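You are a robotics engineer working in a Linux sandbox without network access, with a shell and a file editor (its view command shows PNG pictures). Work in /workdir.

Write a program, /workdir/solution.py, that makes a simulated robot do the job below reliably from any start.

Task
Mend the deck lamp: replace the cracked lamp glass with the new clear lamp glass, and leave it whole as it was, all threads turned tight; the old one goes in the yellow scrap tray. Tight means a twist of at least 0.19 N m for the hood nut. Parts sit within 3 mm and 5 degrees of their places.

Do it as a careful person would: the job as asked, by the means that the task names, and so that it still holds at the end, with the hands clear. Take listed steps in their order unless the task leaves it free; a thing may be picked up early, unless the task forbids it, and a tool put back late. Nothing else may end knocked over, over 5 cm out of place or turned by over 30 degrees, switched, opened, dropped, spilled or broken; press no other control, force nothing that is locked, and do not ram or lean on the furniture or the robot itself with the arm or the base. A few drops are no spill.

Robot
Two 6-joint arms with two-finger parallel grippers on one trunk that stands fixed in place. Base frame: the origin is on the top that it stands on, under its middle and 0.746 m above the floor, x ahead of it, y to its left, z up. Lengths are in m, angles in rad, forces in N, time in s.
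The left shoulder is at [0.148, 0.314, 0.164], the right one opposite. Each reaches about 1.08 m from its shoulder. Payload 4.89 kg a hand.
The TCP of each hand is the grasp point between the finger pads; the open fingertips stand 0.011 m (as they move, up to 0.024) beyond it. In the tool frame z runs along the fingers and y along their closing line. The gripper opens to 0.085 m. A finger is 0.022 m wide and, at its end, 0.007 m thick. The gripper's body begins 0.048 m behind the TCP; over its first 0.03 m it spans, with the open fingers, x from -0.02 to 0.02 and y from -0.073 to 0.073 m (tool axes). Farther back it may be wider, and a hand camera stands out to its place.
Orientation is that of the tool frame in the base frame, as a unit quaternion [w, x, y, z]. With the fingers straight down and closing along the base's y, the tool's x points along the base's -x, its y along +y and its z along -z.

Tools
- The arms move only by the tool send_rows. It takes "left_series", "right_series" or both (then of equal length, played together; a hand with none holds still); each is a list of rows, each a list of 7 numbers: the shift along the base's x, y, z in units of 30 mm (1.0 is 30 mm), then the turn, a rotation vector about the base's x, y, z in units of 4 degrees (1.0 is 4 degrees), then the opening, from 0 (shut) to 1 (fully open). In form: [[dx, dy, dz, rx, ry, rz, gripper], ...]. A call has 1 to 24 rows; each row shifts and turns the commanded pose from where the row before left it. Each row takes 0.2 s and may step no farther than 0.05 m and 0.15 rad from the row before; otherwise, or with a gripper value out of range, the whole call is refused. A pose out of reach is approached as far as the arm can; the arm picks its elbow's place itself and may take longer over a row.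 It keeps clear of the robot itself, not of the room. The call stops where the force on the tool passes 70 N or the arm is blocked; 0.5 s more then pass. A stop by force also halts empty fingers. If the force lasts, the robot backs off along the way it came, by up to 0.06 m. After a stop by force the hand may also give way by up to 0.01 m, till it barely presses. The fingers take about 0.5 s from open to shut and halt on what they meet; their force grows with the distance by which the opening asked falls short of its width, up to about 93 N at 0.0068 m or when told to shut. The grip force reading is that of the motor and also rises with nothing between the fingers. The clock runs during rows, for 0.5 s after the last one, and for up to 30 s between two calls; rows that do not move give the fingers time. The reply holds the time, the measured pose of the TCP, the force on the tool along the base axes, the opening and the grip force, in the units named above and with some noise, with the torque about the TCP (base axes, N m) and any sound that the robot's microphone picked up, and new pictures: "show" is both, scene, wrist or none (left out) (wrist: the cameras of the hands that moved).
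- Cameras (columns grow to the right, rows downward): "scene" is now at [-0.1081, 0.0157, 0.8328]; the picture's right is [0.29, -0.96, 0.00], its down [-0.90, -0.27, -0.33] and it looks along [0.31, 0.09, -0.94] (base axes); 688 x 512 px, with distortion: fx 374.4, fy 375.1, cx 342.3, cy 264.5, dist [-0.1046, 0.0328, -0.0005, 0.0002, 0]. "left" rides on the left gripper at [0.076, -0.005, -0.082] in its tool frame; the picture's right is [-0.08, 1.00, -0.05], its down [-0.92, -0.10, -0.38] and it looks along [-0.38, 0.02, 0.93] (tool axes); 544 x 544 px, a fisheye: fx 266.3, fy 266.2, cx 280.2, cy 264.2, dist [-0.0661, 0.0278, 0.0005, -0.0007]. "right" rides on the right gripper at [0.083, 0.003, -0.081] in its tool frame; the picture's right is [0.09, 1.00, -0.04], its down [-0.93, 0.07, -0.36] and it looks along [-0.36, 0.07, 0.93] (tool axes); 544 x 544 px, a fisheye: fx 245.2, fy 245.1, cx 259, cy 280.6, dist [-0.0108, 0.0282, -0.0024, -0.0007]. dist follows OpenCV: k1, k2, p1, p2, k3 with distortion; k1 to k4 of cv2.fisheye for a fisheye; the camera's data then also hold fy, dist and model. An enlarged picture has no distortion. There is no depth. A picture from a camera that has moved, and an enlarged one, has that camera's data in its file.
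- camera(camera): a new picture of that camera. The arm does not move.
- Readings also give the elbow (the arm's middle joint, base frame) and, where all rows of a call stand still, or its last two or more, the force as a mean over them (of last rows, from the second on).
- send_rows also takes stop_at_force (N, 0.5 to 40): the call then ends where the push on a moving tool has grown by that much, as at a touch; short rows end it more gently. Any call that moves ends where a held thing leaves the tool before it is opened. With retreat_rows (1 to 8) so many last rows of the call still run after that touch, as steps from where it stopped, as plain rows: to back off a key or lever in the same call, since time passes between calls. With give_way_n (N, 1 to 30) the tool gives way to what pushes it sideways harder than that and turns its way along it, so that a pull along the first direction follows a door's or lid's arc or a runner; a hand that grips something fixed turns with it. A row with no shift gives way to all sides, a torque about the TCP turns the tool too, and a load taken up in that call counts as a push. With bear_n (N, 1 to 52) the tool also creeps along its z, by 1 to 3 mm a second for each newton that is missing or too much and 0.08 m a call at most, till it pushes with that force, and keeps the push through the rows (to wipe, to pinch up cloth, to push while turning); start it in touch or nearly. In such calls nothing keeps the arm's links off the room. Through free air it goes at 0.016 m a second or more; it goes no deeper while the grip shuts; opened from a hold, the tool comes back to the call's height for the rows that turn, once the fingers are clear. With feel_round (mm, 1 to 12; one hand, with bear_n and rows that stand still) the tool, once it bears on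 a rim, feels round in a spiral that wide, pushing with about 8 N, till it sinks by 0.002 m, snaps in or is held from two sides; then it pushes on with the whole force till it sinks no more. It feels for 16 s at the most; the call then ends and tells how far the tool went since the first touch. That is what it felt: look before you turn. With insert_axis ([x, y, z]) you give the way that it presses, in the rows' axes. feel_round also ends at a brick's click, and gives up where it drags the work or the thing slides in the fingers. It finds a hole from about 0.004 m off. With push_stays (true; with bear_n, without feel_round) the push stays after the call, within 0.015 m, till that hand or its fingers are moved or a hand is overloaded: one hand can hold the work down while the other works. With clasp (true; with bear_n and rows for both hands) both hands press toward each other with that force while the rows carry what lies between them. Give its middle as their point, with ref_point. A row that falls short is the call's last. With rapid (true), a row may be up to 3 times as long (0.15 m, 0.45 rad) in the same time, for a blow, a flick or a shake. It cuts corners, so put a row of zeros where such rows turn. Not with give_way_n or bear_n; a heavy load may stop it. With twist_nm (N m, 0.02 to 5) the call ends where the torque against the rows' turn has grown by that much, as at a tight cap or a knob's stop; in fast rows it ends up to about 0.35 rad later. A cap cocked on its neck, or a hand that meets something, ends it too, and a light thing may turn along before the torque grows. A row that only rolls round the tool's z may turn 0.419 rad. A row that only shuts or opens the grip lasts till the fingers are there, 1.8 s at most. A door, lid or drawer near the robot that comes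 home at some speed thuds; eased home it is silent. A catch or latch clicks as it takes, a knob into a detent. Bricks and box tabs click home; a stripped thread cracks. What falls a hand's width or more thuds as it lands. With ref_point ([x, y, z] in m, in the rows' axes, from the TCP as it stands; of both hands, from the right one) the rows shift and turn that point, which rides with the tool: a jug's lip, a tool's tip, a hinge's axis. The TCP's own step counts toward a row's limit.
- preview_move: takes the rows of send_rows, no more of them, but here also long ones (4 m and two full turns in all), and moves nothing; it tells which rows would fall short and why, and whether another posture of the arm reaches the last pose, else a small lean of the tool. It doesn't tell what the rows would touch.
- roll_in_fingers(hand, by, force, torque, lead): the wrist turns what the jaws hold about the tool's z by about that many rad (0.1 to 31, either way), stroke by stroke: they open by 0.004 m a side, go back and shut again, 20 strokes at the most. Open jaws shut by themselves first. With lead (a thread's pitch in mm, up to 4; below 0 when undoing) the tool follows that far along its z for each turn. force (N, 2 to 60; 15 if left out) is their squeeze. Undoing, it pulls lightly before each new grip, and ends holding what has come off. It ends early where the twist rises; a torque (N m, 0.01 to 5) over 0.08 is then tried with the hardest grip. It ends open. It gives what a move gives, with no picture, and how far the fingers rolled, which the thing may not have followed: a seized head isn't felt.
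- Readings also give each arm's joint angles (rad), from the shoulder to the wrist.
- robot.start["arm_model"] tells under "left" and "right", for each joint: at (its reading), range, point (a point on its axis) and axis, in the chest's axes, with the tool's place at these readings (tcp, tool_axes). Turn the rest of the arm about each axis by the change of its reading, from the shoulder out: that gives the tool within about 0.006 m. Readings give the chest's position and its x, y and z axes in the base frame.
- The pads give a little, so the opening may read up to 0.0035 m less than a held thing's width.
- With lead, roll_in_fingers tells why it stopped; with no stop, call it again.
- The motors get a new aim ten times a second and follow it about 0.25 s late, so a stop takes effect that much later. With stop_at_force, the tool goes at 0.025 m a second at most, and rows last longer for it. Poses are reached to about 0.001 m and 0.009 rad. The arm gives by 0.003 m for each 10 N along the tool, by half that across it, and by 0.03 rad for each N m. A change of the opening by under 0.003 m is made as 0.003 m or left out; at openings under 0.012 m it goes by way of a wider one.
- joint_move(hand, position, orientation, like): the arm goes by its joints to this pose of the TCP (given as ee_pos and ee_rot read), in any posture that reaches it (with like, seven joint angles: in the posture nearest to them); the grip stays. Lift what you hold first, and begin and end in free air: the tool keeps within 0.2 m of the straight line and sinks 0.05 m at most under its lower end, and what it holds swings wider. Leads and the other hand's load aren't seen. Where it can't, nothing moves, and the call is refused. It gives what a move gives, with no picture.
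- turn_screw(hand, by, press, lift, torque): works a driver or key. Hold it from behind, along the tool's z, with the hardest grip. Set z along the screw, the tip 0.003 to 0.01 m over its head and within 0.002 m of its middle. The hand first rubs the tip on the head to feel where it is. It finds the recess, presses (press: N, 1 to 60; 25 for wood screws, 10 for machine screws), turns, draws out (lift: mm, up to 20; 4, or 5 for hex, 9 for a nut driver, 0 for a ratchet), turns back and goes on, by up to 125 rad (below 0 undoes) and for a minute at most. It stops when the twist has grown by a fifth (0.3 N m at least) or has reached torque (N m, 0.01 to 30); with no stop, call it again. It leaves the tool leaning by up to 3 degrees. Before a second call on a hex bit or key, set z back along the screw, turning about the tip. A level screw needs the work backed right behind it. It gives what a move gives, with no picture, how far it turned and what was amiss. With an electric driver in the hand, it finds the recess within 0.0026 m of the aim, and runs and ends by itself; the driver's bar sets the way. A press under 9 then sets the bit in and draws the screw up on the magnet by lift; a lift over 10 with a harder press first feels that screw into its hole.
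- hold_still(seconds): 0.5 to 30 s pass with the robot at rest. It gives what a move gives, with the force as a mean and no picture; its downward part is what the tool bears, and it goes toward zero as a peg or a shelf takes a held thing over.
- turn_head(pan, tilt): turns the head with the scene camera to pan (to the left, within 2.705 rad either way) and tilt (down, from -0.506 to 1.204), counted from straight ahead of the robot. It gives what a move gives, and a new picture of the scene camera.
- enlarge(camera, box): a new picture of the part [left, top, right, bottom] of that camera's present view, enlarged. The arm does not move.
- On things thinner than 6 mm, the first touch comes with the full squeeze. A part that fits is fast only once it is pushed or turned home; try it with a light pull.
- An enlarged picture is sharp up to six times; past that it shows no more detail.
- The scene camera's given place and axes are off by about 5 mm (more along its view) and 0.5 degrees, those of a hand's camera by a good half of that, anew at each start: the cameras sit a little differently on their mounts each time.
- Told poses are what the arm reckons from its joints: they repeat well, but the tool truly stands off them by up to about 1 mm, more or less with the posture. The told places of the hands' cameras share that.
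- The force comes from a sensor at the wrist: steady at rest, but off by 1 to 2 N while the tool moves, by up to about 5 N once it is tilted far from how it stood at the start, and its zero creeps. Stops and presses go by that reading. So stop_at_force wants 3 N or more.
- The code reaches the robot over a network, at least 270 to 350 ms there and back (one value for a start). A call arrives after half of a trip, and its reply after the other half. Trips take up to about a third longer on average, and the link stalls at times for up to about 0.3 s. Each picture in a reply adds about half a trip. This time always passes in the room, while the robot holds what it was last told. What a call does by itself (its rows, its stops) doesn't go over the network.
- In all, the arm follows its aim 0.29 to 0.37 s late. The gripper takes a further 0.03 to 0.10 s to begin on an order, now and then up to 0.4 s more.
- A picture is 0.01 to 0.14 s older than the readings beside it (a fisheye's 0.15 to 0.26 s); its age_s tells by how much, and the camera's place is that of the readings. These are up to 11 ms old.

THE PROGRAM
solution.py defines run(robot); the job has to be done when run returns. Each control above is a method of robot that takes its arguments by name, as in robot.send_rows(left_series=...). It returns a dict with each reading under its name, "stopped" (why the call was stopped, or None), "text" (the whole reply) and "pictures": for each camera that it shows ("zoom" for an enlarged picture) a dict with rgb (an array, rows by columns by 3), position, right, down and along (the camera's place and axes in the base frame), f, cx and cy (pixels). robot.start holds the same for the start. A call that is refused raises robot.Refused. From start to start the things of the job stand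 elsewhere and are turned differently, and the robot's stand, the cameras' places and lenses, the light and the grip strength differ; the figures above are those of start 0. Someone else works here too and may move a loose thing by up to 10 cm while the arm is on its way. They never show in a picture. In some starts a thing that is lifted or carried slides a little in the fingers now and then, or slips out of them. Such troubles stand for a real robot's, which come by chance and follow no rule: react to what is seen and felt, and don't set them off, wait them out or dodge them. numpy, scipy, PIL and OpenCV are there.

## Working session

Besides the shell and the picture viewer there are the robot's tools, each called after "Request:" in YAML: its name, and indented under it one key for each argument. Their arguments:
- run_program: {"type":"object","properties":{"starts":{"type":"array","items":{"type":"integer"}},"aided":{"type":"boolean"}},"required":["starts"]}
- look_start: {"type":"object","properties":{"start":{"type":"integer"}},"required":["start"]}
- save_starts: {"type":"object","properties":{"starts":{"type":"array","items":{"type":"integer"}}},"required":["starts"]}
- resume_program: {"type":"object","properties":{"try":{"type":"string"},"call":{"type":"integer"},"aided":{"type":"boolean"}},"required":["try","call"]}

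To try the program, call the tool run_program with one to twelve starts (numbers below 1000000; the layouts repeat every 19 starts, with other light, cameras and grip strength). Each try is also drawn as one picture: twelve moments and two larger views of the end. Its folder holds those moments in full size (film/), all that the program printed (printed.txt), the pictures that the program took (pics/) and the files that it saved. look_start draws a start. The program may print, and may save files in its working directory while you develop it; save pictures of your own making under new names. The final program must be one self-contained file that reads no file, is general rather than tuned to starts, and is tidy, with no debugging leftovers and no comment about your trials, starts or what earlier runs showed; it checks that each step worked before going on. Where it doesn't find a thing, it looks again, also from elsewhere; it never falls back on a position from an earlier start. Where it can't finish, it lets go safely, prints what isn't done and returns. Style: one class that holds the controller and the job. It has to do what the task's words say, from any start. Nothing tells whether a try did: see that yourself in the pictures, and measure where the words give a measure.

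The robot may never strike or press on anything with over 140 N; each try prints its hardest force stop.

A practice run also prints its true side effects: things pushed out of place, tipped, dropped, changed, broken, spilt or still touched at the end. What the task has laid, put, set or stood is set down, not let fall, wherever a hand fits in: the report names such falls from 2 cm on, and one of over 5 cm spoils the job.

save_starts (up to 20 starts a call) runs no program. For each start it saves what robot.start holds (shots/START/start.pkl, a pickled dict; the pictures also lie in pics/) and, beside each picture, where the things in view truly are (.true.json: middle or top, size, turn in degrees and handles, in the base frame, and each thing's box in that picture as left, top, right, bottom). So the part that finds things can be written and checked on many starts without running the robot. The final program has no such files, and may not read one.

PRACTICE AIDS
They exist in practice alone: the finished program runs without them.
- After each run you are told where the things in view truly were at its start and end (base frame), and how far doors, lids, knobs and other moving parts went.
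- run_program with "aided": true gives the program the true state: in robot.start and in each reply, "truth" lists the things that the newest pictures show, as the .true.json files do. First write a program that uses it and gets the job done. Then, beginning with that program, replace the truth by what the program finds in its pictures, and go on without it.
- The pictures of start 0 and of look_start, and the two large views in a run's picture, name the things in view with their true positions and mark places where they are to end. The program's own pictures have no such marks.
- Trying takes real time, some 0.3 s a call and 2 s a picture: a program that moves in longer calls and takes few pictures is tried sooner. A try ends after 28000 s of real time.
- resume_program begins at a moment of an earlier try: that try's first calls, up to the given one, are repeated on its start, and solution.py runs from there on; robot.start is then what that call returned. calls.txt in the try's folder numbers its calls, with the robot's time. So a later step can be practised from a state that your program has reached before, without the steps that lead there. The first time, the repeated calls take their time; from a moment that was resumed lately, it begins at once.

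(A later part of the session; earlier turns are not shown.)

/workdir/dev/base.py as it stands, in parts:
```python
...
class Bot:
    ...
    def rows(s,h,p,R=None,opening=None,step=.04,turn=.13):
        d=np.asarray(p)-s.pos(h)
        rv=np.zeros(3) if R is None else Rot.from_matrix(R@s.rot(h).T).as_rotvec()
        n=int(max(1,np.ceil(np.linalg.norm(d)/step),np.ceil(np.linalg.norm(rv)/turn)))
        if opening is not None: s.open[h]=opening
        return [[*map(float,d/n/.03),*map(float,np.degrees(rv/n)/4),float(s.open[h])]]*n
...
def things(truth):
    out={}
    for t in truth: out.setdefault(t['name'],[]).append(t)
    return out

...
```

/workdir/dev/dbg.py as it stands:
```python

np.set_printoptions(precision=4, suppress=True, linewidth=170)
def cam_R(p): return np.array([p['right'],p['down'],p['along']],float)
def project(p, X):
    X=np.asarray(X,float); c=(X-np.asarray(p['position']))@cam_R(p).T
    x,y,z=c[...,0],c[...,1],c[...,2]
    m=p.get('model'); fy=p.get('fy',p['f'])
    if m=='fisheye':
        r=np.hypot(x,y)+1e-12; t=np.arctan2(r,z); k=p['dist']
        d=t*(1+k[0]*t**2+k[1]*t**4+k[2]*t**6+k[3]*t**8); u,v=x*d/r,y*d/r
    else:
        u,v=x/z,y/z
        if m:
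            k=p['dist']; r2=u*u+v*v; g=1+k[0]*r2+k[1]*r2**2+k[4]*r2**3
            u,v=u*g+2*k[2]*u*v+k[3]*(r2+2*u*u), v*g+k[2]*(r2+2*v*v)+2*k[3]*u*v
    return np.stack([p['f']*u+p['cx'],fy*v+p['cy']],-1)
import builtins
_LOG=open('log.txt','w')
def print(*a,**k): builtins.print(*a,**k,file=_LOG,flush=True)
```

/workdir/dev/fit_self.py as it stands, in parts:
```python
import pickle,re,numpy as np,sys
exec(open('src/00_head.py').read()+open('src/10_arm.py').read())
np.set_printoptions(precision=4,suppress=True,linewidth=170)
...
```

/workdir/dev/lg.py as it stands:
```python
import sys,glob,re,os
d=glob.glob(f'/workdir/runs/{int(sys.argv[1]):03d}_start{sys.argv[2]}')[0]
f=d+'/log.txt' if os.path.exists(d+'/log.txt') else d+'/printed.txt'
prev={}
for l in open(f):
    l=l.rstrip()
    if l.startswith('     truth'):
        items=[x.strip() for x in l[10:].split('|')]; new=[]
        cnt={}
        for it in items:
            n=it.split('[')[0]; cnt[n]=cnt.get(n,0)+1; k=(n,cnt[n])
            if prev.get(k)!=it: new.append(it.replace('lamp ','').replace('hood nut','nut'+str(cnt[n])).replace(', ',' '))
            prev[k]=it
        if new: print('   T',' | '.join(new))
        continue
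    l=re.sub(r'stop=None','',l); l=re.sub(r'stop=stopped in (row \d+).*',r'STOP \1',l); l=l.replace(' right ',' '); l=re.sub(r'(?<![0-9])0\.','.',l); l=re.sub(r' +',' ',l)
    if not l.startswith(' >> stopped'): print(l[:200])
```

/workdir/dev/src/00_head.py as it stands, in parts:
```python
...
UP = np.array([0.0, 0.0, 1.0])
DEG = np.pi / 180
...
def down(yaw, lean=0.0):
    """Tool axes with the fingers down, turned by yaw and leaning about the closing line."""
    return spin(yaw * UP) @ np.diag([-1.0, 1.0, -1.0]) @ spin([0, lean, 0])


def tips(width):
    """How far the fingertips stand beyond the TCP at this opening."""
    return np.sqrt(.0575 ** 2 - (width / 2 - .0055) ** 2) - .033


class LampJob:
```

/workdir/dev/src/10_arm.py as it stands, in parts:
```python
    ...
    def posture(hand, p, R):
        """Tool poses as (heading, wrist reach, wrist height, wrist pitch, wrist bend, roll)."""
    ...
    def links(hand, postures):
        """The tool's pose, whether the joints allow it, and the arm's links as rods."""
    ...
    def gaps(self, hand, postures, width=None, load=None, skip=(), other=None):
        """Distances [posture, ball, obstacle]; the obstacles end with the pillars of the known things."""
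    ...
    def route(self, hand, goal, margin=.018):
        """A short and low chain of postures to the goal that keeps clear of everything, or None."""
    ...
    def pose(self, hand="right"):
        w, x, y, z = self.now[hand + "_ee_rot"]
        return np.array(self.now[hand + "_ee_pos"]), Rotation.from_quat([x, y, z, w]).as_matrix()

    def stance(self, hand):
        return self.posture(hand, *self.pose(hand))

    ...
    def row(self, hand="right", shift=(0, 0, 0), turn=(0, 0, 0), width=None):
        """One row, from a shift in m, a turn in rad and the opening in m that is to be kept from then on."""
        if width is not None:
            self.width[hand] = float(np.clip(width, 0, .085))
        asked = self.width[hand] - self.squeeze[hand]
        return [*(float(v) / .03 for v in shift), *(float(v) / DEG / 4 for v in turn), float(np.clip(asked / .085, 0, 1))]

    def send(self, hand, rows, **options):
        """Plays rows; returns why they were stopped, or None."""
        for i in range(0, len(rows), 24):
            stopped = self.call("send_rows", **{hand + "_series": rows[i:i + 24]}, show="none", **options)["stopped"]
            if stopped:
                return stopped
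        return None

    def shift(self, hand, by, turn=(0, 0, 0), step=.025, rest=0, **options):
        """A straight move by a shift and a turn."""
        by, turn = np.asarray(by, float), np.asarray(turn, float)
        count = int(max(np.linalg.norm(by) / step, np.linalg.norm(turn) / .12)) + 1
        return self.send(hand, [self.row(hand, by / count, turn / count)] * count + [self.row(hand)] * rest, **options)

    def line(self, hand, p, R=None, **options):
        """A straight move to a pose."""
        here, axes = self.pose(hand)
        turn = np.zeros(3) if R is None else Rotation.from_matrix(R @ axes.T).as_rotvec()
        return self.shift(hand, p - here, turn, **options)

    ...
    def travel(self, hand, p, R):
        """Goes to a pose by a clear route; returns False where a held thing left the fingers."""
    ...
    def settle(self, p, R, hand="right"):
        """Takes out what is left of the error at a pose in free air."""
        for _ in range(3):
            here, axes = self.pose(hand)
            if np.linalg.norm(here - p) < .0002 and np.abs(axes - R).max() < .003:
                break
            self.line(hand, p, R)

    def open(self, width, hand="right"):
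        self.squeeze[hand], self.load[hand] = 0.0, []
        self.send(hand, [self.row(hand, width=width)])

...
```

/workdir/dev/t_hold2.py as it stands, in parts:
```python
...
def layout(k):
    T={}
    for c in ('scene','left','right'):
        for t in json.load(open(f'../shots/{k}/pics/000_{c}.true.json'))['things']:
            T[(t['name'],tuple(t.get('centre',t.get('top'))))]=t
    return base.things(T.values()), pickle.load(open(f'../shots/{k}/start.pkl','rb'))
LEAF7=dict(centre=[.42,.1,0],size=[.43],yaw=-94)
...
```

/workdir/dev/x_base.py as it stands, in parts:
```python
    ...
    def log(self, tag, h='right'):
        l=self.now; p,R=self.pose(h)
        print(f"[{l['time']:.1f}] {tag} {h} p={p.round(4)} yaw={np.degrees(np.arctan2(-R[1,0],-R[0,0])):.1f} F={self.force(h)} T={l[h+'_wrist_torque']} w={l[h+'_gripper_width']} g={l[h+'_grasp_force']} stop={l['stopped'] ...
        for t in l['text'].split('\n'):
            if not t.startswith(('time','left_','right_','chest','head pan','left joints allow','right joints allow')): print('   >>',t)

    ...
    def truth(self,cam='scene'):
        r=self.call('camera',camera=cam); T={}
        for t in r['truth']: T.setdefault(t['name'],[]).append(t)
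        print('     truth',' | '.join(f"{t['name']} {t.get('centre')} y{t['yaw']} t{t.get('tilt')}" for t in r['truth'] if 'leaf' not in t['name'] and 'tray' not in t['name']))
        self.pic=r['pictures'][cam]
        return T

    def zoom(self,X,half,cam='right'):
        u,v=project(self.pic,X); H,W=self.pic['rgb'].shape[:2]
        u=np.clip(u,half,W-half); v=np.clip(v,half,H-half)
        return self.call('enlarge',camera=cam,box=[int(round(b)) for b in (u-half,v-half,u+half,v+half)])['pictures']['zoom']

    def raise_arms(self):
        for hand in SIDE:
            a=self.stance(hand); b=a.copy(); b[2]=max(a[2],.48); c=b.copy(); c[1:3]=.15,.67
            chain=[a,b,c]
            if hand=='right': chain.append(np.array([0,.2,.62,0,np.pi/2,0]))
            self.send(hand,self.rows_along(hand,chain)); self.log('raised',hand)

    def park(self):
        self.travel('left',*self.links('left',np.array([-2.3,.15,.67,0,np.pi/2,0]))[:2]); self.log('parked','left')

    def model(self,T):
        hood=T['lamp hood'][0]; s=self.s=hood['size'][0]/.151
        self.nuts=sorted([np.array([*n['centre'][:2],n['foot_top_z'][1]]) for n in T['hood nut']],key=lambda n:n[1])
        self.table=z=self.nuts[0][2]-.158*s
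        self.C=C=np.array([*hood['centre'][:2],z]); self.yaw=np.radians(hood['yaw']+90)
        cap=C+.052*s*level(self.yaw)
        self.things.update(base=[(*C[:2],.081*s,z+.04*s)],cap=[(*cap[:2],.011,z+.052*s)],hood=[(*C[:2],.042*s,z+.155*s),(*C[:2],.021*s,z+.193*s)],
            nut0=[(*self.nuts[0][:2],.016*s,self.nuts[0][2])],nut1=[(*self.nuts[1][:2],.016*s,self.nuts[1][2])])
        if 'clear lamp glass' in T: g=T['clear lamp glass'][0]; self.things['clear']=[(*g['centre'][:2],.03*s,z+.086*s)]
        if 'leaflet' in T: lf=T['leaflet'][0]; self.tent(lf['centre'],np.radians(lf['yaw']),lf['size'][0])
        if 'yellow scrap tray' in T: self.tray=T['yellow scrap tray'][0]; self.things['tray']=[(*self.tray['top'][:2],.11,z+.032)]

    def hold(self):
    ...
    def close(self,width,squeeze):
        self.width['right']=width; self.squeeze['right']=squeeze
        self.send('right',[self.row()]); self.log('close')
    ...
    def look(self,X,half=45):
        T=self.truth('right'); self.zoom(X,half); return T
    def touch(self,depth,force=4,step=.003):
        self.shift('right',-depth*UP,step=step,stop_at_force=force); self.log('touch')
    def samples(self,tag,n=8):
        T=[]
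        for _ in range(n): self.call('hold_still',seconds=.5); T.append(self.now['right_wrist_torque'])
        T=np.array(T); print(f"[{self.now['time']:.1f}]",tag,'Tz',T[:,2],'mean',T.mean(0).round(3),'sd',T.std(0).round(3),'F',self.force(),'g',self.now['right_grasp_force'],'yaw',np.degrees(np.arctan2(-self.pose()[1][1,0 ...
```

Request:
resume_program:
  try: "015_start11"
  call: 29
  aided: true

```text
start 11: the program ran to its end; ended at 215 s after 100 calls; force stops 0; side effects: none; picture: runs/017_start11/film.png
truly, at the start (base frame, m): clear lamp glass middle [0.199, 0.217, 0.032], turned -83.0 degrees; lamp hood middle [0.15, 0.027, 0.144], turned -93.0 degrees; hood nut middle [0.153, 0.087, 0.134], turned -93.0 degrees; hood nut middle [0.147, -0.033, 0.134], turned -93.0 degrees; cracked lamp glass middle [0.15, 0.027, 0.079], turned -93.0 degrees; yellow scrap tray top [0.115, -0.228, -0.006], turned -118.0 degrees; leaflet middle [0.386, 0.059, 0.125], turned -87.0 degrees
truly, at the end (base frame, m): clear lamp glass middle [0.199, 0.217, 0.032], turned -83.0 degrees; lamp hood middle [0.194, 0.012, 0.144], turned -139.0 degrees; hood nut middle [0.239, 0.05, 0.134], turned -139.0 degrees; hood nut middle [0.148, -0.027, 0.134], turned -159.0 degrees; cracked lamp glass middle [0.194, 0.012, 0.079], turned -139.0 degrees; yellow scrap tray top [0.115, -0.228, -0.006], turned -118.0 degrees; deck lamp middle [0.194, 0.012, 0.065], turned -139.0 degrees; scrap tray middle [0.115, -0.228, 0.004], turned -118.0 degrees; leaflet middle [0.386, 0.059, 0.125], turned -87.0 degrees
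```

```bash
cd /workdir/dev; python3 lg.py 17 11 | grep -v close
```

```text
   T clear glass [0.199 0.217 0.032] y-83.0 t0 | hood [0.15 0.027 0.144] y-93.0 t0 | nut1 [0.153 0.087 0.134] y-93.0 t0 | nut2 [0.147 -0.033 0.134] y-93.0 t0 | cracked glass [0.15 0.027 0.079] y-93.0 t0 | deck [0.15 0.027 0.065] y-93.0 t0
[69.2] dz .003 dy 0 sq .004 Tz [ . .09 -.19 -.09 -.17] mean [-.11 -.052 -.072] sd [.062 .093 .105] F [-.39 .11 .6 ] g 25.9 yaw 39.4 []
[77.5] dz .003 dy 0 sq .02 Tz [ .25 -.31 -.28 .3 .12] mean [.048 .084 .016] sd [.207 .228 .261] F [-.29 .19 .52] g 65.8 yaw 39.3 []
   T nut2 [0.147 -0.033 0.134] y-92.0 t0
[89.6] dz .003 dy 0 sq .004 Tz [-.13 -.16 .09 -.06 -.04] mean [-.028 -.034 -.06 ] sd [.089 .076 .087] F [-.52 -.19 .37] g 22.8 yaw 39.2 []
[97.8] dz .003 dy 0 sq .02 Tz [-.01 -.07 .27 .06 -.36] mean [ .028 -.012 -.022] sd [.306 .302 .204] F [-.6 .16 .2 ] g 64.6 yaw 39.2 []
   T nut1 [0.153 0.086 0.134] y-93.0 t0 | nut2 [0.147 -0.033 0.134] y-91.0 t0
[111.0] dz -.006 dy 45 sq .004 Tz [ .11 -.11 -.21 -.09 -.15] mean [-.032 -.07 -.09 ] sd [.03 .126 .108] F [ 1.15 -.24 .92] g 24.7 yaw 84.2 []
[119.3] dz -.006 dy 45 sq .02 Tz [-.21 -.23 -.27 -.21 -.16] mean [ .04 -.158 -.216] sd [.026 .249 .036] F [-.69 .3 .78] g 64.5 yaw 84.2 []
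   T nut1 [0.154 0.086 0.134] y-93.0 t0 | nut2 [0.147 -0.033 0.134] y-90.0 t0
[131.7] dz 0 dy 20 sq .004 Tz [-.04 -.02 . .06 .05] mean [-.044 -.184 .01 ] sd [.015 .074 .039] F [.55 .18 1.07] g 19.8 yaw 104.4 []
[139.8] dz 0 dy 20 sq .02 Tz [.21 .36 .28 .39 .33] mean [-.034 -.27 .314] sd [.028 .431 .063] F [-.35 -1.08 1.2 ] g 63.8 yaw 104.7 []
   T nut2 [0.147 -0.033 0.134] y-92.0 t0
[152.2] dz -.002 dy -20 sq .004 Tz [ .22 -.19 .09 -.14 -.06] mean [ .028 -.146 -.016] sd [.016 .16 .151] F [-1.27 -.44 .89] g 24.5 yaw 84.4 []
[161.2] dz -.002 dy -20 sq .02 Tz [ .06 -.23 .2 . .1 ] mean [.024 .25 .026] sd [.034 .421 .144] F [-.71 -.04 .73] g 65.7 yaw 84.4 []
   T nut2 [0.147 -0.033 0.134] y-93.0 t0
[170.8] twist p=[ .1472 -.033 .1531] yaw=110.8 F=[-2.8 -.6 1.8] T=[.08, -.56, -.4] w=.0247 g=68.5 STOP row 7
[177.6] after Tz [-.17 -.02 -.23 .05 .14] mean [-.032 -.12 -.046] sd [.14 .298 .137] F [-.99 -.46 1.2 ] g 68.4 yaw 111.5 []
   T hood [0.151 0.027 0.144] y-93.0 t0 | nut2 [0.147 -0.033 0.134] y-92.0 t0 | cracked glass [0.151 0.027 0.079] y-93.0 t0 | deck [0.151 0.027 0.065] y-93.0 t0
   T cracked glass [0.151 0.026 0.079] y-93.0 t0 | deck [0.151 0.026 0.065] y-93.0 t0
[192.8] roll p=[ .147 -.0332 .1531] yaw=106.1 F=[-1.11 -.07 .03] T=[.04, -.18, -.01] w=.0377 g=.1 stop=the twist at the wrist rose to the torque asked for
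 >> fingers rolled: .0
 >> strokes: 2
   T hood [0.15 0.026 0.144] y-93.0 t0 | nut2 [0.147 -0.033 0.134] y-98.0 t0
[206.1] roll p=[ .1472 -.0331 .1533] yaw=98.9 F=[-.74 -.2 .33] T=[.05, -.12, -.01] w=.0377 g=.0 stop=the twist at the wrist rose to the torque asked for
 >> fingers rolled: .0
 >> strokes: 2
   T hood [0.151 0.026 0.144] y-93.0 t0 | nut2 [0.147 -0.034 0.134] y-105.0 t0
[214.4] roll p=[ .1474 -.0286 .1544] yaw=41.6 F=[-.54 .63 -.3 ] T=[.02, -.16, .0] w=.0377 g=.1 
 >> fingers rolled: .995
 >> strokes: 1
   T hood [0.194 0.012 0.144] y-139.0 t0 | nut1 [0.239 0.05 0.134] y-139.0 t0 | nut2 [0.148 -0.027 0.134] y-159.0 t0 | cracked glass [0.194 0.012 0.079] y-139.0 t0 | deck [0.194 0.012 0.065] y-139.0 t0
```

```bash
cd /workdir/dev; cat > t_route.py <<'E'
import json,pickle,base,time
exec(open('src/00_head.py').read()+open('src/10_arm.py').read()+open('x_base.py').read())
np.set_printoptions(precision=4,suppress=True,linewidth=170)
def layout(k):
    T={}
    for c in ('scene','left','right'):
        for t in json.load(open(f'../shots/{k}/pics/000_{c}.true.json'))['things']:
            T[(t['name'],tuple(t.get('centre',t.get('top'))))]=t
    return base.things(T.values()), pickle.load(open(f'../shots/{k}/start.pkl','rb'))
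T,s=layout(12)
class R: start=s
J=LampJob(R); J.model(T)
def put(h,p,Rm): J.now[h+'_ee_pos']=list(p); J.now[h+'_ee_rot']=base.R2q(Rm)
put('left',*J.links('left',np.array([-2.3,.15,.67,0,np.pi/2,0]))[:2])
put('right',[.1384,.0963,.1781],down(91*DEG)); J.width['right']=.0245; J.load['right']=[(0,0,.015,.018)]
goal=J.posture('right',np.array([.3,-.3,.045]),down(np.pi/2)); print(goal)
D=J.gaps('right',np.array([J.stance('right'),goal]))
for d in D: print(d.min(),np.unravel_index(d.argmin(),d.shape))
t=time.time(); print(J.route('right',goal),time.time()-t)
E
python3 t_route.py
```

```text
[-0.0592  0.1325  0.123  -0.      1.5708 -1.63  ]
0.012100000000000017 (np.int64(55), np.int64(11))
0.017119205298013227 (np.int64(55), np.int64(5))
[[ 1.1606  0.4047  0.2561  0.      1.5708 -0.4277]
 [-0.0592  0.1325  0.163   0.      1.5708 -1.63  ]
 [-0.0592  0.1325  0.123   0.      1.5708 -1.63  ]] 0.02651667594909668
```

```bash
cd /workdir/dev; cat >> t_route.py <<'E'
J.things.pop('nut0'); J.things['post0']=[(*J.nuts[0][:2],.016,J.nuts[0][2])]
for sp in ([.3,-.3,.045],[.3,-.3,.040],[.3,-.3,.03]):
  goal=J.posture('right',np.array(sp),down(np.pi/2)); print(goal,J.table)
  D=J.gaps('right',np.array([J.stance('right'),goal]))
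  for d in D: print(d.min(),np.unravel_index(d.argmin(),d.shape))
  t=time.time(); print(J.route('right',goal),time.time()-t)
E
python3 t_route.py; grep -n "def model" -A12 x_base.py | head -5; grep -n "spot" ../runs/015_start12/solution.py 2>/dev/null | head
```

```text
[-0.0592  0.1325  0.123  -0.      1.5708 -1.63  ]
0.012100000000000017 (np.int64(55), np.int64(11))
0.017119205298013227 (np.int64(55), np.int64(5))
[[ 1.1606  0.4047  0.2561  0.      1.5708 -0.4277]
 [-0.0592  0.1325  0.163   0.      1.5708 -1.63  ]
 [-0.0592  0.1325  0.123   0.      1.5708 -1.63  ]] 0.028443574905395508
[-0.0592  0.1325  0.123  -0.      1.5708 -1.63  ] -0.005119205298013241
0.012100000000000017 (np.int64(55), np.int64(14))
0.017119205298013227 (np.int64(55), np.int64(5))
[[ 1.1606  0.4047  0.2561  0.      1.5708 -0.4277]
 [ 1.1606  0.4047  0.2761  0.      1.5708 -0.4277]
 [-0.0592  0.1325  0.123   0.      1.5708 -1.63  ]] 0.04773902893066406
[-0.0592  0.1325  0.118  -0.      1.5708 -1.63  ] -0.005119205298013241
0.012100000000000017 (np.int64(55), np.int64(14))
0.012119205298013223 (np.int64(55), np.int64(5))
[[ 1.1606  0.4047  0.2561  0.      1.5708 -0.4277]
 [ 1.1606  0.4047  0.2761  0.      1.5708 -0.4277]
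 [-0.0592  0.1325  0.118   0.      1.5708 -1.63  ]] 0.05290579795837402
[-0.0592  0.1325  0.108  -0.      1.5708 -1.63  ] -0.005119205298013241
0.012100000000000017 (np.int64(55), np.int64(14))
0.0021192052980132693 (np.int64(55), np.int64(5))
[[ 1.1606  0.4047  0.2561  0.      1.5708 -0.4277]
 [ 1.1435  0.3209  0.2485  0.      1.5708 -0.5452]
 [-0.0592  0.1325  0.108   0.      1.5708 -1.63  ]] 0.03466057777404785
45:    def model(self,T):
46-        hood=T['lamp hood'][0]; s=self.s=hood['size'][0]/.151
47-        self.nuts=sorted([np.array([*n['centre'][:2],n['foot_top_z'][1]]) for n in T['hood nut']],key=lambda n:n[1])
48-        self.table=z=self.nuts[0][2]-.158*s
49-        self.C=C=np.array([*hood['centre'][:2],z]); self.yaw=np.radians(hood['yaw']+90)
385:            spot=np.array([.3,-.3-.06*k,self.table])
386:            self.travel('right',spot+.05*UP,down(np.pi/2)); self.log('spot'); self.look(self.pose()[0]-.012*UP)
387:            self.touch(.035); self.open(D+.015); self.shift('right',.04*UP); self.look(spot+.015*UP)
388:            self.things[f'nut{k}']=[(*spot[:2],.016,self.table+.015)]
```

```bash
cd /workdir/dev; python3 - <<'E'
import re
s=open('x_base.py').read()
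s=s.replace("        if 'leaflet' in T:","        print('names',list(T))\n        if 'leaflet' in T:")
s+='''
    def why(self,hand,p,R):
        D=self.gaps(hand,np.array([self.stance(hand),self.posture(hand,p,R)]))
        print('why',[(d.min().round(4),np.unravel_index(d.argmin(),d.shape)) for d in D],list(self.things),self.leaflet)
    def stroke(self,way,D,sq,span=96,z=None):
        m=int(np.ceil(span/24)); dz=0 if z is None else z-self.pose()[0][2]
        self.squeeze['right']=0; rows=[self.row(width=D+.008)]
        rows+=[self.row('right',dz/m*UP,-way*span/m*DEG*UP*.999)]*m
        self.squeeze['right']=sq; rows.append(self.row(width=D))
        rows+=[self.row('right',[0,0,0],way*span/m*DEG*UP*.999)]*m
        self.send('right',rows); self.log(f'stroke {sq}')
'''
open('x_base.py','w').write(s)
E
cat > x3.py <<'E'
    def job(self):
        self.raise_arms()
        self.model(self.truth())
        self.park()
        self.model(self.truth())
        self.hold()
        s=self.s; D=.028*s
        for k,n in enumerate(self.nuts):
            self.open(D+.012)
            self.travel('right',n+.04*UP,down(self.yaw+np.pi/2)); self.log('hover')
            self.look(n)
            g=n+(tips(D)+.003-.015*s)*UP
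            self.line('right',g+.03*UP,down(self.yaw+138*DEG)); self.line('right',g,stop_at_force=8); self.settle(g,down(self.yaw+138*DEG))
            if k==0:
                self.stroke(1,D,.006,z=g[2]); self.stroke(1,D,.003,z=g[2]); self.truth('right')
                self.open(D+.008); self.shift('right',[0,0,0],-96*DEG*UP)
                for sq in (.002,.002,.002,.003,.003,.004,.005):
                    self.stroke(-1,D,sq,z=g[2]); self.samples('  end',3); self.truth('right')
                self.open(D+.008); self.shift('right',[0,0,0],96*DEG*UP)
            self.stroke(1,D,.02,z=g[2]); self.truth('right')
            for i in range(27):
                self.stroke(1,D,.003,z=g[2]+min(i,23)*.00025)
                if i>=21 or i<2: self.truth('right')
            self.open(D+.008); self.shift('right',[0,0,0],-48*DEG*UP); self.look(n+.006*UP)
            self.close(D,.005); self.look(n+.006*UP)
            self.shift('right',.02*UP,step=.003,stop_at_force=4); self.log('lift'); self.load['right']=[(0,0,.015,.018)]
            self.look(self.pose()[0]-.012*UP); self.things.pop(f'nut{k}'); self.things[f'post{k}']=[(*n[:2],.016,n[2])]
            spot=np.array([.33,-.3-.07*k,self.table]); self.why('right',spot+.05*UP,down(np.pi/2))
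            self.travel('right',spot+.05*UP,down(np.pi/2)); self.log('spot'); self.look(self.pose()[0]-.012*UP)
            self.touch(.035); self.open(D+.015); self.shift('right',.04*UP); self.look(spot+.015*UP)
            self.things[f'nut{k}']=[(*spot[:2],.016,self.table+.015)]
        self.truth('scene'); self.zoom(self.C+.05*UP,70,'scene'); self.truth('left')

def run(robot):
    LampJob(robot).job()
E
cat src/00_head.py src/10_arm.py x_base.py x3.py dbg.py > ../solution.py; python3 - <<'E'
import json
for k in (6,11,12): print([t['name'] for t in json.load(open(f'/workdir/shots/{k}/pics/000_scene.true.json'))['things']])
E
grep -c leaflet ../runs/015_start12/printed.txt; ls ../runs/015_start12
```

```text
['clear lamp glass', 'lamp hood', 'hood nut', 'hood nut', 'cracked lamp glass', 'yellow scrap tray', 'leaflet', 'deck lamp']
['clear lamp glass', 'lamp hood', 'hood nut', 'hood nut', 'cracked lamp glass', 'yellow scrap tray', 'leaflet']
['clear lamp glass', 'lamp hood', 'hood nut', 'hood nut', 'cracked lamp glass', 'yellow scrap tray', 'leaflet', 'deck lamp']
0
calls.txt
film
film.png
pics
printed.txt
solution.py
```

Request:
run_program:
  starts: [6,11,12]
  aided: true

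```text
start 6: the program crashed; ended at 255 s after 113 calls; force stops 0; side effects: dl tank was pushed out of place; picture: runs/018_start6/film.png
truly, at the start (base frame, m): clear lamp glass middle [0.172, 0.339, 0.04], turned -89.0 degrees; lamp hood middle [0.134, 0.138, 0.158], turned -89.0 degrees; hood nut middle [0.133, 0.201, 0.147], turned -89.0 degrees; hood nut middle [0.135, 0.076, 0.147], turned -89.0 degrees; cracked lamp glass middle [0.134, 0.138, 0.089], turned -89.0 degrees; yellow scrap tray top [0.138, -0.152, 0.0], turned -89.0 degrees; leaflet middle [0.433, 0.142, 0.13], turned -89.0 degrees; deck lamp middle [0.134, 0.138, 0.075], turned -89.0 degrees
truly, at the end (base frame, m): clear lamp glass middle [0.172, 0.339, 0.04], turned -89.0 degrees; lamp hood middle [0.191, 0.105, 0.158], turned 172.0 degrees; hood nut middle [0.253, 0.096, 0.147], turned 172.0 degrees; hood nut middle [0.129, 0.113, 0.147], turned 163.0 degrees; cracked lamp glass middle [0.191, 0.104, 0.089], turned 172.0 degrees; yellow scrap tray top [0.138, -0.152, 0.0], turned -89.0 degrees; deck lamp middle [0.191, 0.105, 0.075], turned 172.0 degrees; scrap tray middle [0.138, -0.152, 0.012], turned -89.0 degrees; leaflet middle [0.433, 0.142, 0.13], turned -89.0 degrees
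Traceback (most recent call last):
  File "solution.py", line 412, in run
    LampJob(robot).job()
    ~~~~~~~~~~~~~~~~~~^^
  File "solution.py", line 406, in job
    self.travel('right',spot+.05*UP,down(np.pi/2)); self.log('spot'); self.look(self.pose()[0]-.012*UP)
    ~~~~~~~~~~~^^^^^^^^^^^^^^^^^^^^^^^^^^^^^^^^^^^
  File "solution.py", line 239, in travel
    raise RuntimeError(f"no clear way for the {hand} arm")
RuntimeError: no clear way for the right arm

start 11: the program crashed; ended at 266 s after 113 calls; force stops 0; side effects: dl tank is still touched; dl nut1 is still touched; picture: runs/018_start11/film.png
truly, at the start (base frame, m): clear lamp glass middle [0.199, 0.217, 0.032], turned -83.0 degrees; lamp hood middle [0.15, 0.027, 0.144], turned -93.0 degrees; hood nut middle [0.153, 0.087, 0.134], turned -93.0 degrees; hood nut middle [0.147, -0.033, 0.134], turned -93.0 degrees; cracked lamp glass middle [0.15, 0.027, 0.079], turned -93.0 degrees; yellow scrap tray top [0.115, -0.228, -0.006], turned -118.0 degrees; leaflet middle [0.386, 0.059, 0.125], turned -87.0 degrees
truly, at the end (base frame, m): clear lamp glass middle [0.199, 0.217, 0.032], turned -83.0 degrees; lamp hood middle [0.15, 0.026, 0.144], turned -94.0 degrees; hood nut middle [0.155, 0.085, 0.134], turned -94.0 degrees; hood nut middle [0.146, -0.033, 0.161], turned -107.0 degrees; cracked lamp glass middle [0.15, 0.026, 0.079], turned -94.0 degrees; yellow scrap tray top [0.115, -0.228, -0.006], turned -118.0 degrees; deck lamp middle [0.151, 0.025, 0.065], turned -94.0 degrees; scrap tray middle [0.115, -0.228, 0.004], turned -118.0 degrees; leaflet middle [0.386, 0.059, 0.125], turned -87.0 degrees
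Traceback (most recent call last):
  File "solution.py", line 412, in run
    LampJob(robot).job()
    ~~~~~~~~~~~~~~~~~~^^
  File "solution.py", line 406, in job
    self.travel('right',spot+.05*UP,down(np.pi/2)); self.log('spot'); self.look(self.pose()[0]-.012*UP)
    ~~~~~~~~~~~^^^^^^^^^^^^^^^^^^^^^^^^^^^^^^^^^^^
  File "solution.py", line 239, in travel
    raise RuntimeError(f"no clear way for the {hand} arm")
RuntimeError: no clear way for the right arm

start 12: the program crashed; ended at 263 s after 112 calls; force stops 0; side effects: dl tank is still touched; dl nut1 is still touched; picture: runs/018_start12/film.png
truly, at the start (base frame, m): clear lamp glass middle [0.107, 0.297, 0.033], turned -59.0 degrees; lamp hood middle [0.136, 0.151, 0.136], turned -89.0 degrees; hood nut middle [0.135, 0.205, 0.127], turned -89.0 degrees; hood nut middle [0.138, 0.096, 0.127], turned -89.0 degrees; cracked lamp glass middle [0.136, 0.151, 0.076], turned -89.0 degrees; yellow scrap tray top [0.089, -0.147, -0.001], turned -83.0 degrees; leaflet middle [0.47, 0.209, 0.118], turned -107.0 degrees; deck lamp middle [0.136, 0.151, 0.064], turned -89.0 degrees
truly, at the end (base frame, m): clear lamp glass middle [0.107, 0.297, 0.033], turned -59.0 degrees; lamp hood middle [0.138, 0.15, 0.136], turned -91.0 degrees; hood nut middle [0.139, 0.204, 0.127], turned -91.0 degrees; hood nut middle [0.137, 0.095, 0.152], turned -64.0 degrees; cracked lamp glass middle [0.138, 0.151, 0.076], turned -91.0 degrees; yellow scrap tray top [0.089, -0.147, -0.001], turned -83.0 degrees; deck lamp middle [0.138, 0.15, 0.064], turned -91.0 degrees; scrap tray middle [0.089, -0.147, 0.009], turned -83.0 degrees; leaflet middle [0.47, 0.209, 0.118], turned -107.0 degrees
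Traceback (most recent call last):
  File "solution.py", line 412, in run
    LampJob(robot).job()
    ~~~~~~~~~~~~~~~~~~^^
  File "solution.py", line 406, in job
    self.travel('right',spot+.05*UP,down(np.pi/2)); self.log('spot'); self.look(self.pose()[0]-.012*UP)
    ~~~~~~~~~~~^^^^^^^^^^^^^^^^^^^^^^^^^^^^^^^^^^^
  File "solution.py", line 239, in travel
    raise RuntimeError(f"no clear way for the {hand} arm")
RuntimeError: no clear way for the right arm
```

```bash
cd /workdir/dev; for k in 6 11 12; do echo == $k; python3 lg.py 18 $k | sed -n '/hover/,$p' | sed -E 's/ p=\[ ?[^ ]+ +[^ ]+ +([^ ]+) ?\]/ z=\1/; s/ mean .* F/ F/; s/\| (cracked|deck)[^|]*//g' | awk '/stroke .003/{c++; if (c>4 && c<27) next} {print}' | head -62; done
```

```text
== 6
[42.2] hover z=.1938 yaw=91.0 F=[ .1 -.2 -.1] T=[.03, .01, .0] w=.04 g=.0 
   T hood [0.135 0.138 0.158] y-89.0 t0 | nut1 [0.134 0.2 0.147] y-89.0 t0 | nut2 [0.136 0.075 0.147] y-89.0 t0 
[55.3] stroke .006 z=.1662 yaw=138.7 F=[ 3.6 -2.1 -.3] T=[-.03, -.02, -.02] w=.0281 g=42.2 
[59.5] stroke .003 z=.1663 yaw=138.7 F=[ 1.2 -4.5 2.7] T=[.05, .01, -.01] w=.0276 g=15.9 
   T nut2 [0.136 0.075 0.147] y105.0 t0
[69.2] stroke .002 z=.1653 yaw=42.7 F=[ 4.7 -2.3 -.2] T=[.0, .01, .02] w=.0276 g=16.1 
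[73.2] end Tz [ . -.02 -.01] F [ 3.82 -2.16 .02] g 15.3 yaw 42.7 []
   T hood [0.135 0.137 0.158] y-89.0 t0 | nut1 [0.135 0.2 0.147] y-89.0 t0 | nut2 [0.136 0.075 0.147] y11.0 t0 
[78.8] stroke .002 z=.1657 yaw=42.6 F=[ 4.7 -1.8 .2] T=[-.02, -.11, .03] w=.0276 g=15.7 
[82.8] end Tz [-.03 -.02 . ] F [ 4.64 -1.97 .42] g 16.2 yaw 42.8 []
   T hood [0.135 0.137 0.158] y-90.0 t0 | nut1 [0.135 0.199 0.147] y-90.0 t0 | nut2 [0.135 0.074 0.147] y-83.0 t0 
[88.3] stroke .002 z=.1665 yaw=43.0 F=[ .6 -.4 .6] T=[-.04, .01, .03] w=.0281 g=17.3 STOP row 10
[92.3] end Tz [-.06 -.05 .03] F [ .03 -.17 .25] g 17.8 yaw 43.1 []
   T hood [0.135 0.135 0.158] y-92.0 t0 | nut1 [0.137 0.197 0.147] y-92.0 t0 | nut2 [0.132 0.072 0.147] y-95.0 t0 
[96.5] stroke .003 z=.166 yaw=43.6 F=[-.5 .9 -.1] T=[.03, -.01, .24] w=.0268 g=17.5 
[100.5] end Tz [.17 .14 .13] F [-1.19 1.06 .18] g 18.4 yaw 43.4 []
   T hood [0.187 0.113 0.158] y-144.0 t0 | nut1 [0.238 0.149 0.147] y-144.0 t0 | nut2 [0.136 0.076 0.147] y-153.0 t0 
[105.1] stroke .003 z=.1655 yaw=43.5 F=[-.4 .5 .6] T=[.04, -.03, .23] w=.0271 g=17.3 
[109.1] end Tz [.17 .14 .16] F [-.63 .92 .61] g 16.7 yaw 43.4 []
   T hood [0.205 0.077 0.158] y176.0 t0 | nut1 [0.267 0.072 0.147] y176.0 t0 | nut2 [0.142 0.082 0.147] y166.0 t0 
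[113.3] stroke .004 z=.1658 yaw=54.4 F=[-2. -1.6 . ] T=[.06, .04, .04] w=.0228 g=.3 STOP row 10
[117.3] end Tz [-.01 -.01 -.01] F [ .11 -.4 -.16] g .1 yaw 54.4 []
   T hood [0.2 0.098 0.158] y175.0 t0 | nut1 [0.262 0.093 0.147] y175.0 t0 | nut2 [0.137 0.103 0.147] y166.0 t0 
[121.6] stroke .005 z=.1656 yaw=54.5 F=[-.2 -.3 -.1] T=[.06, -.04, -.01] w=.0228 g=.0 
[125.7] end Tz [-.01 -.01 -.01] F [ .05 -.37 -.07] g .0 yaw 54.5 []
   T hood [0.191 0.102 0.158] y173.0 t0 | nut1 [0.253 0.095 0.147] y173.0 t0 | nut2 [0.128 0.109 0.147] y164.0 t0 
[135.1] stroke .02 z=.1659 yaw=150.5 F=[ .2 -.8 .1] T=[.11, .03, -.03] w=.0076 g=.2 
   T hood [0.191 0.105 0.158] y172.0 t0 | nut1 [0.253 0.096 0.147] y172.0 t0 | nut2 [0.128 0.113 0.147] y162.0 t0 
[139.3] stroke .003 z=.1656 yaw=150.6 F=[ .4 -.5 -.6] T=[.07, .05, .0] w=.0248 g=.0 
   T nut2 [0.129 0.113 0.147] y163.0 t0
[229.9] stroke .003 z=.1712 yaw=150.5 F=[ .1 .1 -.1] T=[-.01, .01, -.02] w=.0252 g=.0 
[234.6] stroke .003 z=.1723 yaw=150.6 F=[ .2 . -.2] T=[-.02, .02, -.01] w=.0252 g=.2 
[239.0] stroke .003 z=.1709 yaw=150.3 F=[-.1 -.5 -.4] T=[.09, -.02, -.01] w=.0252 g=.1 
[243.6] stroke .003 z=.1719 yaw=150.3 F=[ .1 -.4 -.5] T=[.07, .01, -.01] w=.0252 g=.1 
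[250.4] close z=.1719 yaw=102.5 F=[ .49 .03 -.34] T=[-.02, .04, -.01] w=.0232 g=.1 
[253.8] lift z=.1917 yaw=102.5 F=[ .6 .1 -.4] T=[.0, .09, .0] w=.0232 g=.0 
why [(np.float64(.0047), (np.int64(55), np.int64(14))), (np.float64(-.134), (np.int64(46), np.int64(3)))] ['mast', 'base', 'cap', 'hood', 'nut1', 'clear', 'tray', 'post0'] [[ . . 1. .29]
 [-1. . . -.27]]
== 11
[43.0] hover z=.1815 yaw=86.8 F=[-.4 -.3 .1] T=[.07, -.07, .0] w=.0391 g=.1 
   T deck [0.15 0.027 0.065] y-93.0 t0
[56.6] stroke .006 z=.1536 yaw=135.6 F=[3.8 .4 .4] T=[-.04, .01, -.04] w=.0269 g=40.8 
[60.9] stroke .003 z=.1539 yaw=135.3 F=[4.3 .9 .6] T=[-.06, -.04, -.02] w=.0264 g=14.7 
   T nut2 [0.147 -0.033 0.134] y99.0 t0
[71.0] stroke .002 z=.1537 yaw=39.0 F=[2.4 3.9 .3] T=[.01, -.17, .02] w=.0264 g=19.2 
[75.1] end Tz [.01 .02 . ] F [2.43 3.8 .31] g 19.0 yaw 38.9 []
   T nut1 [0.154 0.086 0.134] y-93.0 t0 | nut2 [0.147 -0.033 0.134] y3.0 t0
[79.9] stroke .002 z=.1533 yaw=39.5 F=[-.5 .5 .5] T=[-.02, -.11, .07] w=.0264 g=18.0 
[84.0] end Tz [-.01 -.08 . ] F [-2.09 -.33 .58] g 17.1 yaw 39.2 []
   T nut2 [0.147 -0.033 0.134] y-86.0 t0
[89.1] stroke .002 z=.1542 yaw=39.6 F=[ .1 -.8 1.1] T=[.14, .0, .08] w=.0264 g=18.5 
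[93.1] end Tz [ . .15 -.06] F [-.08 . .66] g 19.0 yaw 39.4 []
   T hood [0.15 0.026 0.144] y-93.0 t0 | nut2 [0.147 -0.033 0.134] y-102.0 t0 
[97.5] stroke .003 z=.1542 yaw=39.6 F=[ 2.1 -1.5 .5] T=[.01, -.15, .29] w=.0264 g=22.3 
[101.6] end Tz [ .2 -.04 .22] F [-.89 -.29 .67] g 22.1 yaw 39.3 []
   T nut2 [0.147 -0.033 0.134] y-103.0 t0
[106.7] stroke .003 z=.1533 yaw=39.6 F=[-.1 -1.3 1.5] T=[.14, .01, .1] w=.0264 g=19.3 
[110.8] end Tz [.06 .17 .17] F [-.34 -.2 .71] g 19.4 yaw 39.4 []
   T hood [0.151 0.026 0.144] y-93.0 t0 | nut2 [0.147 -0.034 0.134] y-103.0 t0 
[115.8] stroke .004 z=.1538 yaw=39.4 F=[ .5 -.1 .5] T=[-.12, -.14, .16] w=.0264 g=20.7 
[119.9] end Tz [.12 .04 .21] F [ .22 -.68 .41] g 21.1 yaw 39.3 []
   T hood [0.151 0.026 0.144] y-94.0 t0 | nut1 [0.154 0.085 0.134] y-94.0 t0 
[124.3] stroke .005 z=.1538 yaw=40.2 F=[ 1.1 -.2 .5] T=[-.02, -.06, .43] w=.0264 g=33.3 
[128.4] end Tz [.34 .23 .19] F [ 3.41 -.1 .61] g 33.3 yaw 39.6 []
   T hood [0.15 0.026 0.144] y-94.0 t0
[138.4] stroke .02 z=.1537 yaw=135.0 F=[-1.3 -3. 1.5] T=[.06, -.12, -.02] w=.0247 g=68.3 
   T hood [0.151 0.026 0.144] y-94.0 t0 | nut2 [0.147 -0.034 0.134] y-22.0 t0
[143.4] stroke .003 z=.154 yaw=135.1 F=[-1.4 .2 .2] T=[-.07, -.19, -.06] w=.0247 g=14.2 
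   T nut2 [0.147 -0.034 0.134] y67.0 t0
   T nut2 [0.147 -0.034 0.135] y158.0 t0
   T nut1 [0.155 0.085 0.134] y-94.0 t0 | nut2 [0.147 -0.034 0.14] y158.0 t0 
   T nut2 [0.147 -0.034 0.14] y-112.0 t0
[239.5] stroke .003 z=.1589 yaw=135.4 F=[-1.6 -5.2 .7] T=[.04, -.16, -.01] w=.0247 g=15.0 
   T nut2 [0.147 -0.034 0.14] y-22.0 t0
[244.3] stroke .003 z=.1599 yaw=135.4 F=[-5.3 -1.5 .6] T=[.09, -.24, -.04] w=.0247 g=16.5 
   T hood [0.15 0.026 0.144] y-94.0 t0 | nut2 [0.147 -0.034 0.141] y68.0 t0
[249.8] stroke .003 z=.1591 yaw=135.7 F=[-5.4 -1.6 .7] T=[.02, -.18, -.01] w=.0247 g=17.0 
   T nut2 [0.147 -0.034 0.141] y158.0 t0
[254.6] stroke .003 z=.1591 yaw=135.2 F=[-.7 -.1 -.1] T=[.01, -.1, .01] w=.0257 g=11.9 
   T nut2 [0.147 -0.034 0.141] y-106.0 t0
[261.6] close z=.1592 yaw=87.6 F=[-1.05 -.6 .38] T=[.08, -.12, .02] w=.0259 g=26.5 
   T nut2 [0.147 -0.034 0.141] y-107.0 t0
[265.1] lift z=.1793 yaw=87.6 F=[-1. -.1 -.9] T=[.04, -.16, -.01] w=.0259 g=25.9 
   T nut2 [0.147 -0.033 0.161] y-107.0 t0
why [(np.float64(.0053), (np.int64(55), np.int64(14))), (np.float64(-.134), (np.int64(46), np.int64(3)))] ['mast', 'base', 'cap', 'hood', 'nut1', 'clear', 'tray', 'post0'] [[ . . 1. .29]
 [-1. . . -.27]]
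== 12
[39.2] hover z=.173 yaw=90.9 F=[.5 . .4] T=[.0, .08, .02] w=.0365 g=.0 
   T deck [0.136 0.151 0.064] y-89.0 t0
[52.1] stroke .006 z=.1473 yaw=138.9 F=[ 3.7 -3.7 .4] T=[.03, .06, -.01] w=.0244 g=55.7 
[56.4] stroke .003 z=.1468 yaw=139.3 F=[3.3 .2 .1] T=[-.03, -.01, .0] w=.0241 g=19.2 
   T hood [0.137 0.15 0.136] y-89.0 t0 | nut2 [0.138 0.096 0.127] y105.0 t0 
[65.7] stroke .002 z=.1468 yaw=42.7 F=[ 4.6 -.2 .2] T=[.09, .09, .02] w=.0241 g=24.2 
[69.7] end Tz [-.01 -.01 -.01] F [ 4.32 -.4 .21] g 24.0 yaw 42.7 []
   T nut2 [0.138 0.096 0.127] y9.0 t0
[74.0] stroke .002 z=.1467 yaw=42.7 F=[ 3.4 -.8 .4] T=[.08, .03, .12] w=.0244 g=14.8 
[78.1] end Tz [.02 .04 . ] F [ 3.02 -.98 .42] g 13.8 yaw 42.6 []
   T nut2 [0.138 0.095 0.127] y-84.0 t0
[82.5] stroke .002 z=.1479 yaw=43.2 F=[ 3.3 -.5 .3] T=[.02, -.09, .2] w=.0244 g=16.2 
[86.6] end Tz [.12 .04 .05] F [ 2.89 -.91 .76] g 14.9 yaw 42.9 []
   T nut1 [0.136 0.205 0.127] y-89.0 t0 | nut2 [0.138 0.095 0.127] y-96.0 t0
[91.1] stroke .003 z=.1469 yaw=43.4 F=[ 3.4 -.1 .3] T=[.01, -.12, .32] w=.0235 g=21.8 
[95.2] end Tz [.21 .13 .14] F [ 3.31 -.2 .23] g 21.4 yaw 42.8 []
   T hood [0.137 0.149 0.136] y-89.0 t0 | nut1 [0.136 0.204 0.127] y-89.0 t0 | nut2 [0.137 0.095 0.127] y-106.0 t0 
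[99.8] stroke .003 z=.1468 yaw=42.9 F=[ 3.5 -1.9 . ] T=[.05, -.04, .02] w=.0229 g=16.8 
[103.8] end Tz [-.08 -.04 -.14] F [ 3.46 -1.6 .29] g 15.6 yaw 42.7 []
   T hood [0.137 0.149 0.136] y-90.0 t0 | nut1 [0.136 0.204 0.127] y-90.0 t0 | nut2 [0.137 0.095 0.127] y-117.0 t0 
[108.2] stroke .004 z=.147 yaw=43.1 F=[ 3.7 -1.6 .2] T=[.13, -.02, .19] w=.0235 g=30.9 
[112.4] end Tz [ .11 -.02 -.07] F [ 3.34 -1.5 .72] g 31.0 yaw 42.5 []
   T hood [0.137 0.146 0.136] y-93.0 t0 | nut1 [0.141 0.201 0.127] y-93.0 t0 | nut2 [0.134 0.092 0.127] y-121.0 t0 
[117.1] stroke .005 z=.1472 yaw=43.8 F=[ .3 -3.8 .9] T=[-.02, .13, .65] w=.0244 g=50.2 
[121.3] end Tz [.23 .28 .04] F [ .37 -4.96 1.14] g 50.2 yaw 43.1 []
   T hood [0.139 0.146 0.136] y-95.0 t0 | nut1 [0.144 0.201 0.127] y-95.0 t0 | nut2 [0.134 0.092 0.127] y-143.0 t0 
[131.1] stroke .02 z=.1473 yaw=138.5 F=[-4.7 .7 5.4] T=[-.05, .02, -.03] w=.0229 g=94.2 
   T hood [0.138 0.149 0.136] y-90.0 t0 | nut1 [0.138 0.204 0.127] y-90.0 t0 | nut2 [0.138 0.094 0.127] y-64.0 t0 
[136.6] stroke .003 z=.146 yaw=138.8 F=[-2.4 -7.3 7.5] T=[-.14, .06, .04] w=.0275 g=.0 
   T nut2 [0.138 0.095 0.127] y26.0 t0 
   T nut2 [0.138 0.095 0.127] y117.0 t0
   T hood [0.138 0.15 0.136] y-91.0 t0 | nut1 [0.139 0.204 0.127] y-91.0 t0 | nut2 [0.137 0.095 0.132] y167.0 t0 
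   T nut2 [0.137 0.095 0.132] y-96.0 t0
[239.2] stroke .003 z=.1526 yaw=138.9 F=[-.1 -.5 .6] T=[.04, .07, .0] w=.0244 g=26.7 
   T nut2 [0.137 0.095 0.132] y2.0 t0 
[243.4] stroke .003 z=.1526 yaw=138.8 F=[-.2 . . ] T=[-.04, .09, -.02] w=.0244 g=19.9 
   T nut2 [0.137 0.095 0.132] y100.0 t0
[247.7] stroke .003 z=.1526 yaw=139.0 F=[-1.2 -.3 .2] T=[-.01, .02, -.01] w=.0235 g=12.5 
   T nut2 [0.137 0.095 0.132] y-159.0 t0 
[252.0] stroke .003 z=.1529 yaw=139.1 F=[-.6 -.5 .6] T=[.01, .05, -.01] w=.0229 g=15.5 
   T nut2 [0.137 0.095 0.132] y-62.0 t0
[258.6] close z=.1529 yaw=90.8 F=[-.32 -.34 .3 ] T=[.06, .05, .0] w=.0229 g=36.3 
   T nut2 [0.137 0.095 0.132] y-64.0 t0 
[262.1] lift z=.1728 yaw=90.8 F=[ . -.3 .2] T=[.05, .01, -.02] w=.0229 g=36.5 
   T nut2 [0.137 0.095 0.152] y-64.0 t0
why [(np.float64(.0068), (np.int64(55), np.int64(14))), (np.float64(-.134), (np.int64(46), np.int64(3)))] ['mast', 'base', 'cap', 'hood', 'nut1', 'clear', 'tray', 'post0'] [[ . . 1. .29]
 [-1. . . -.27]]
```

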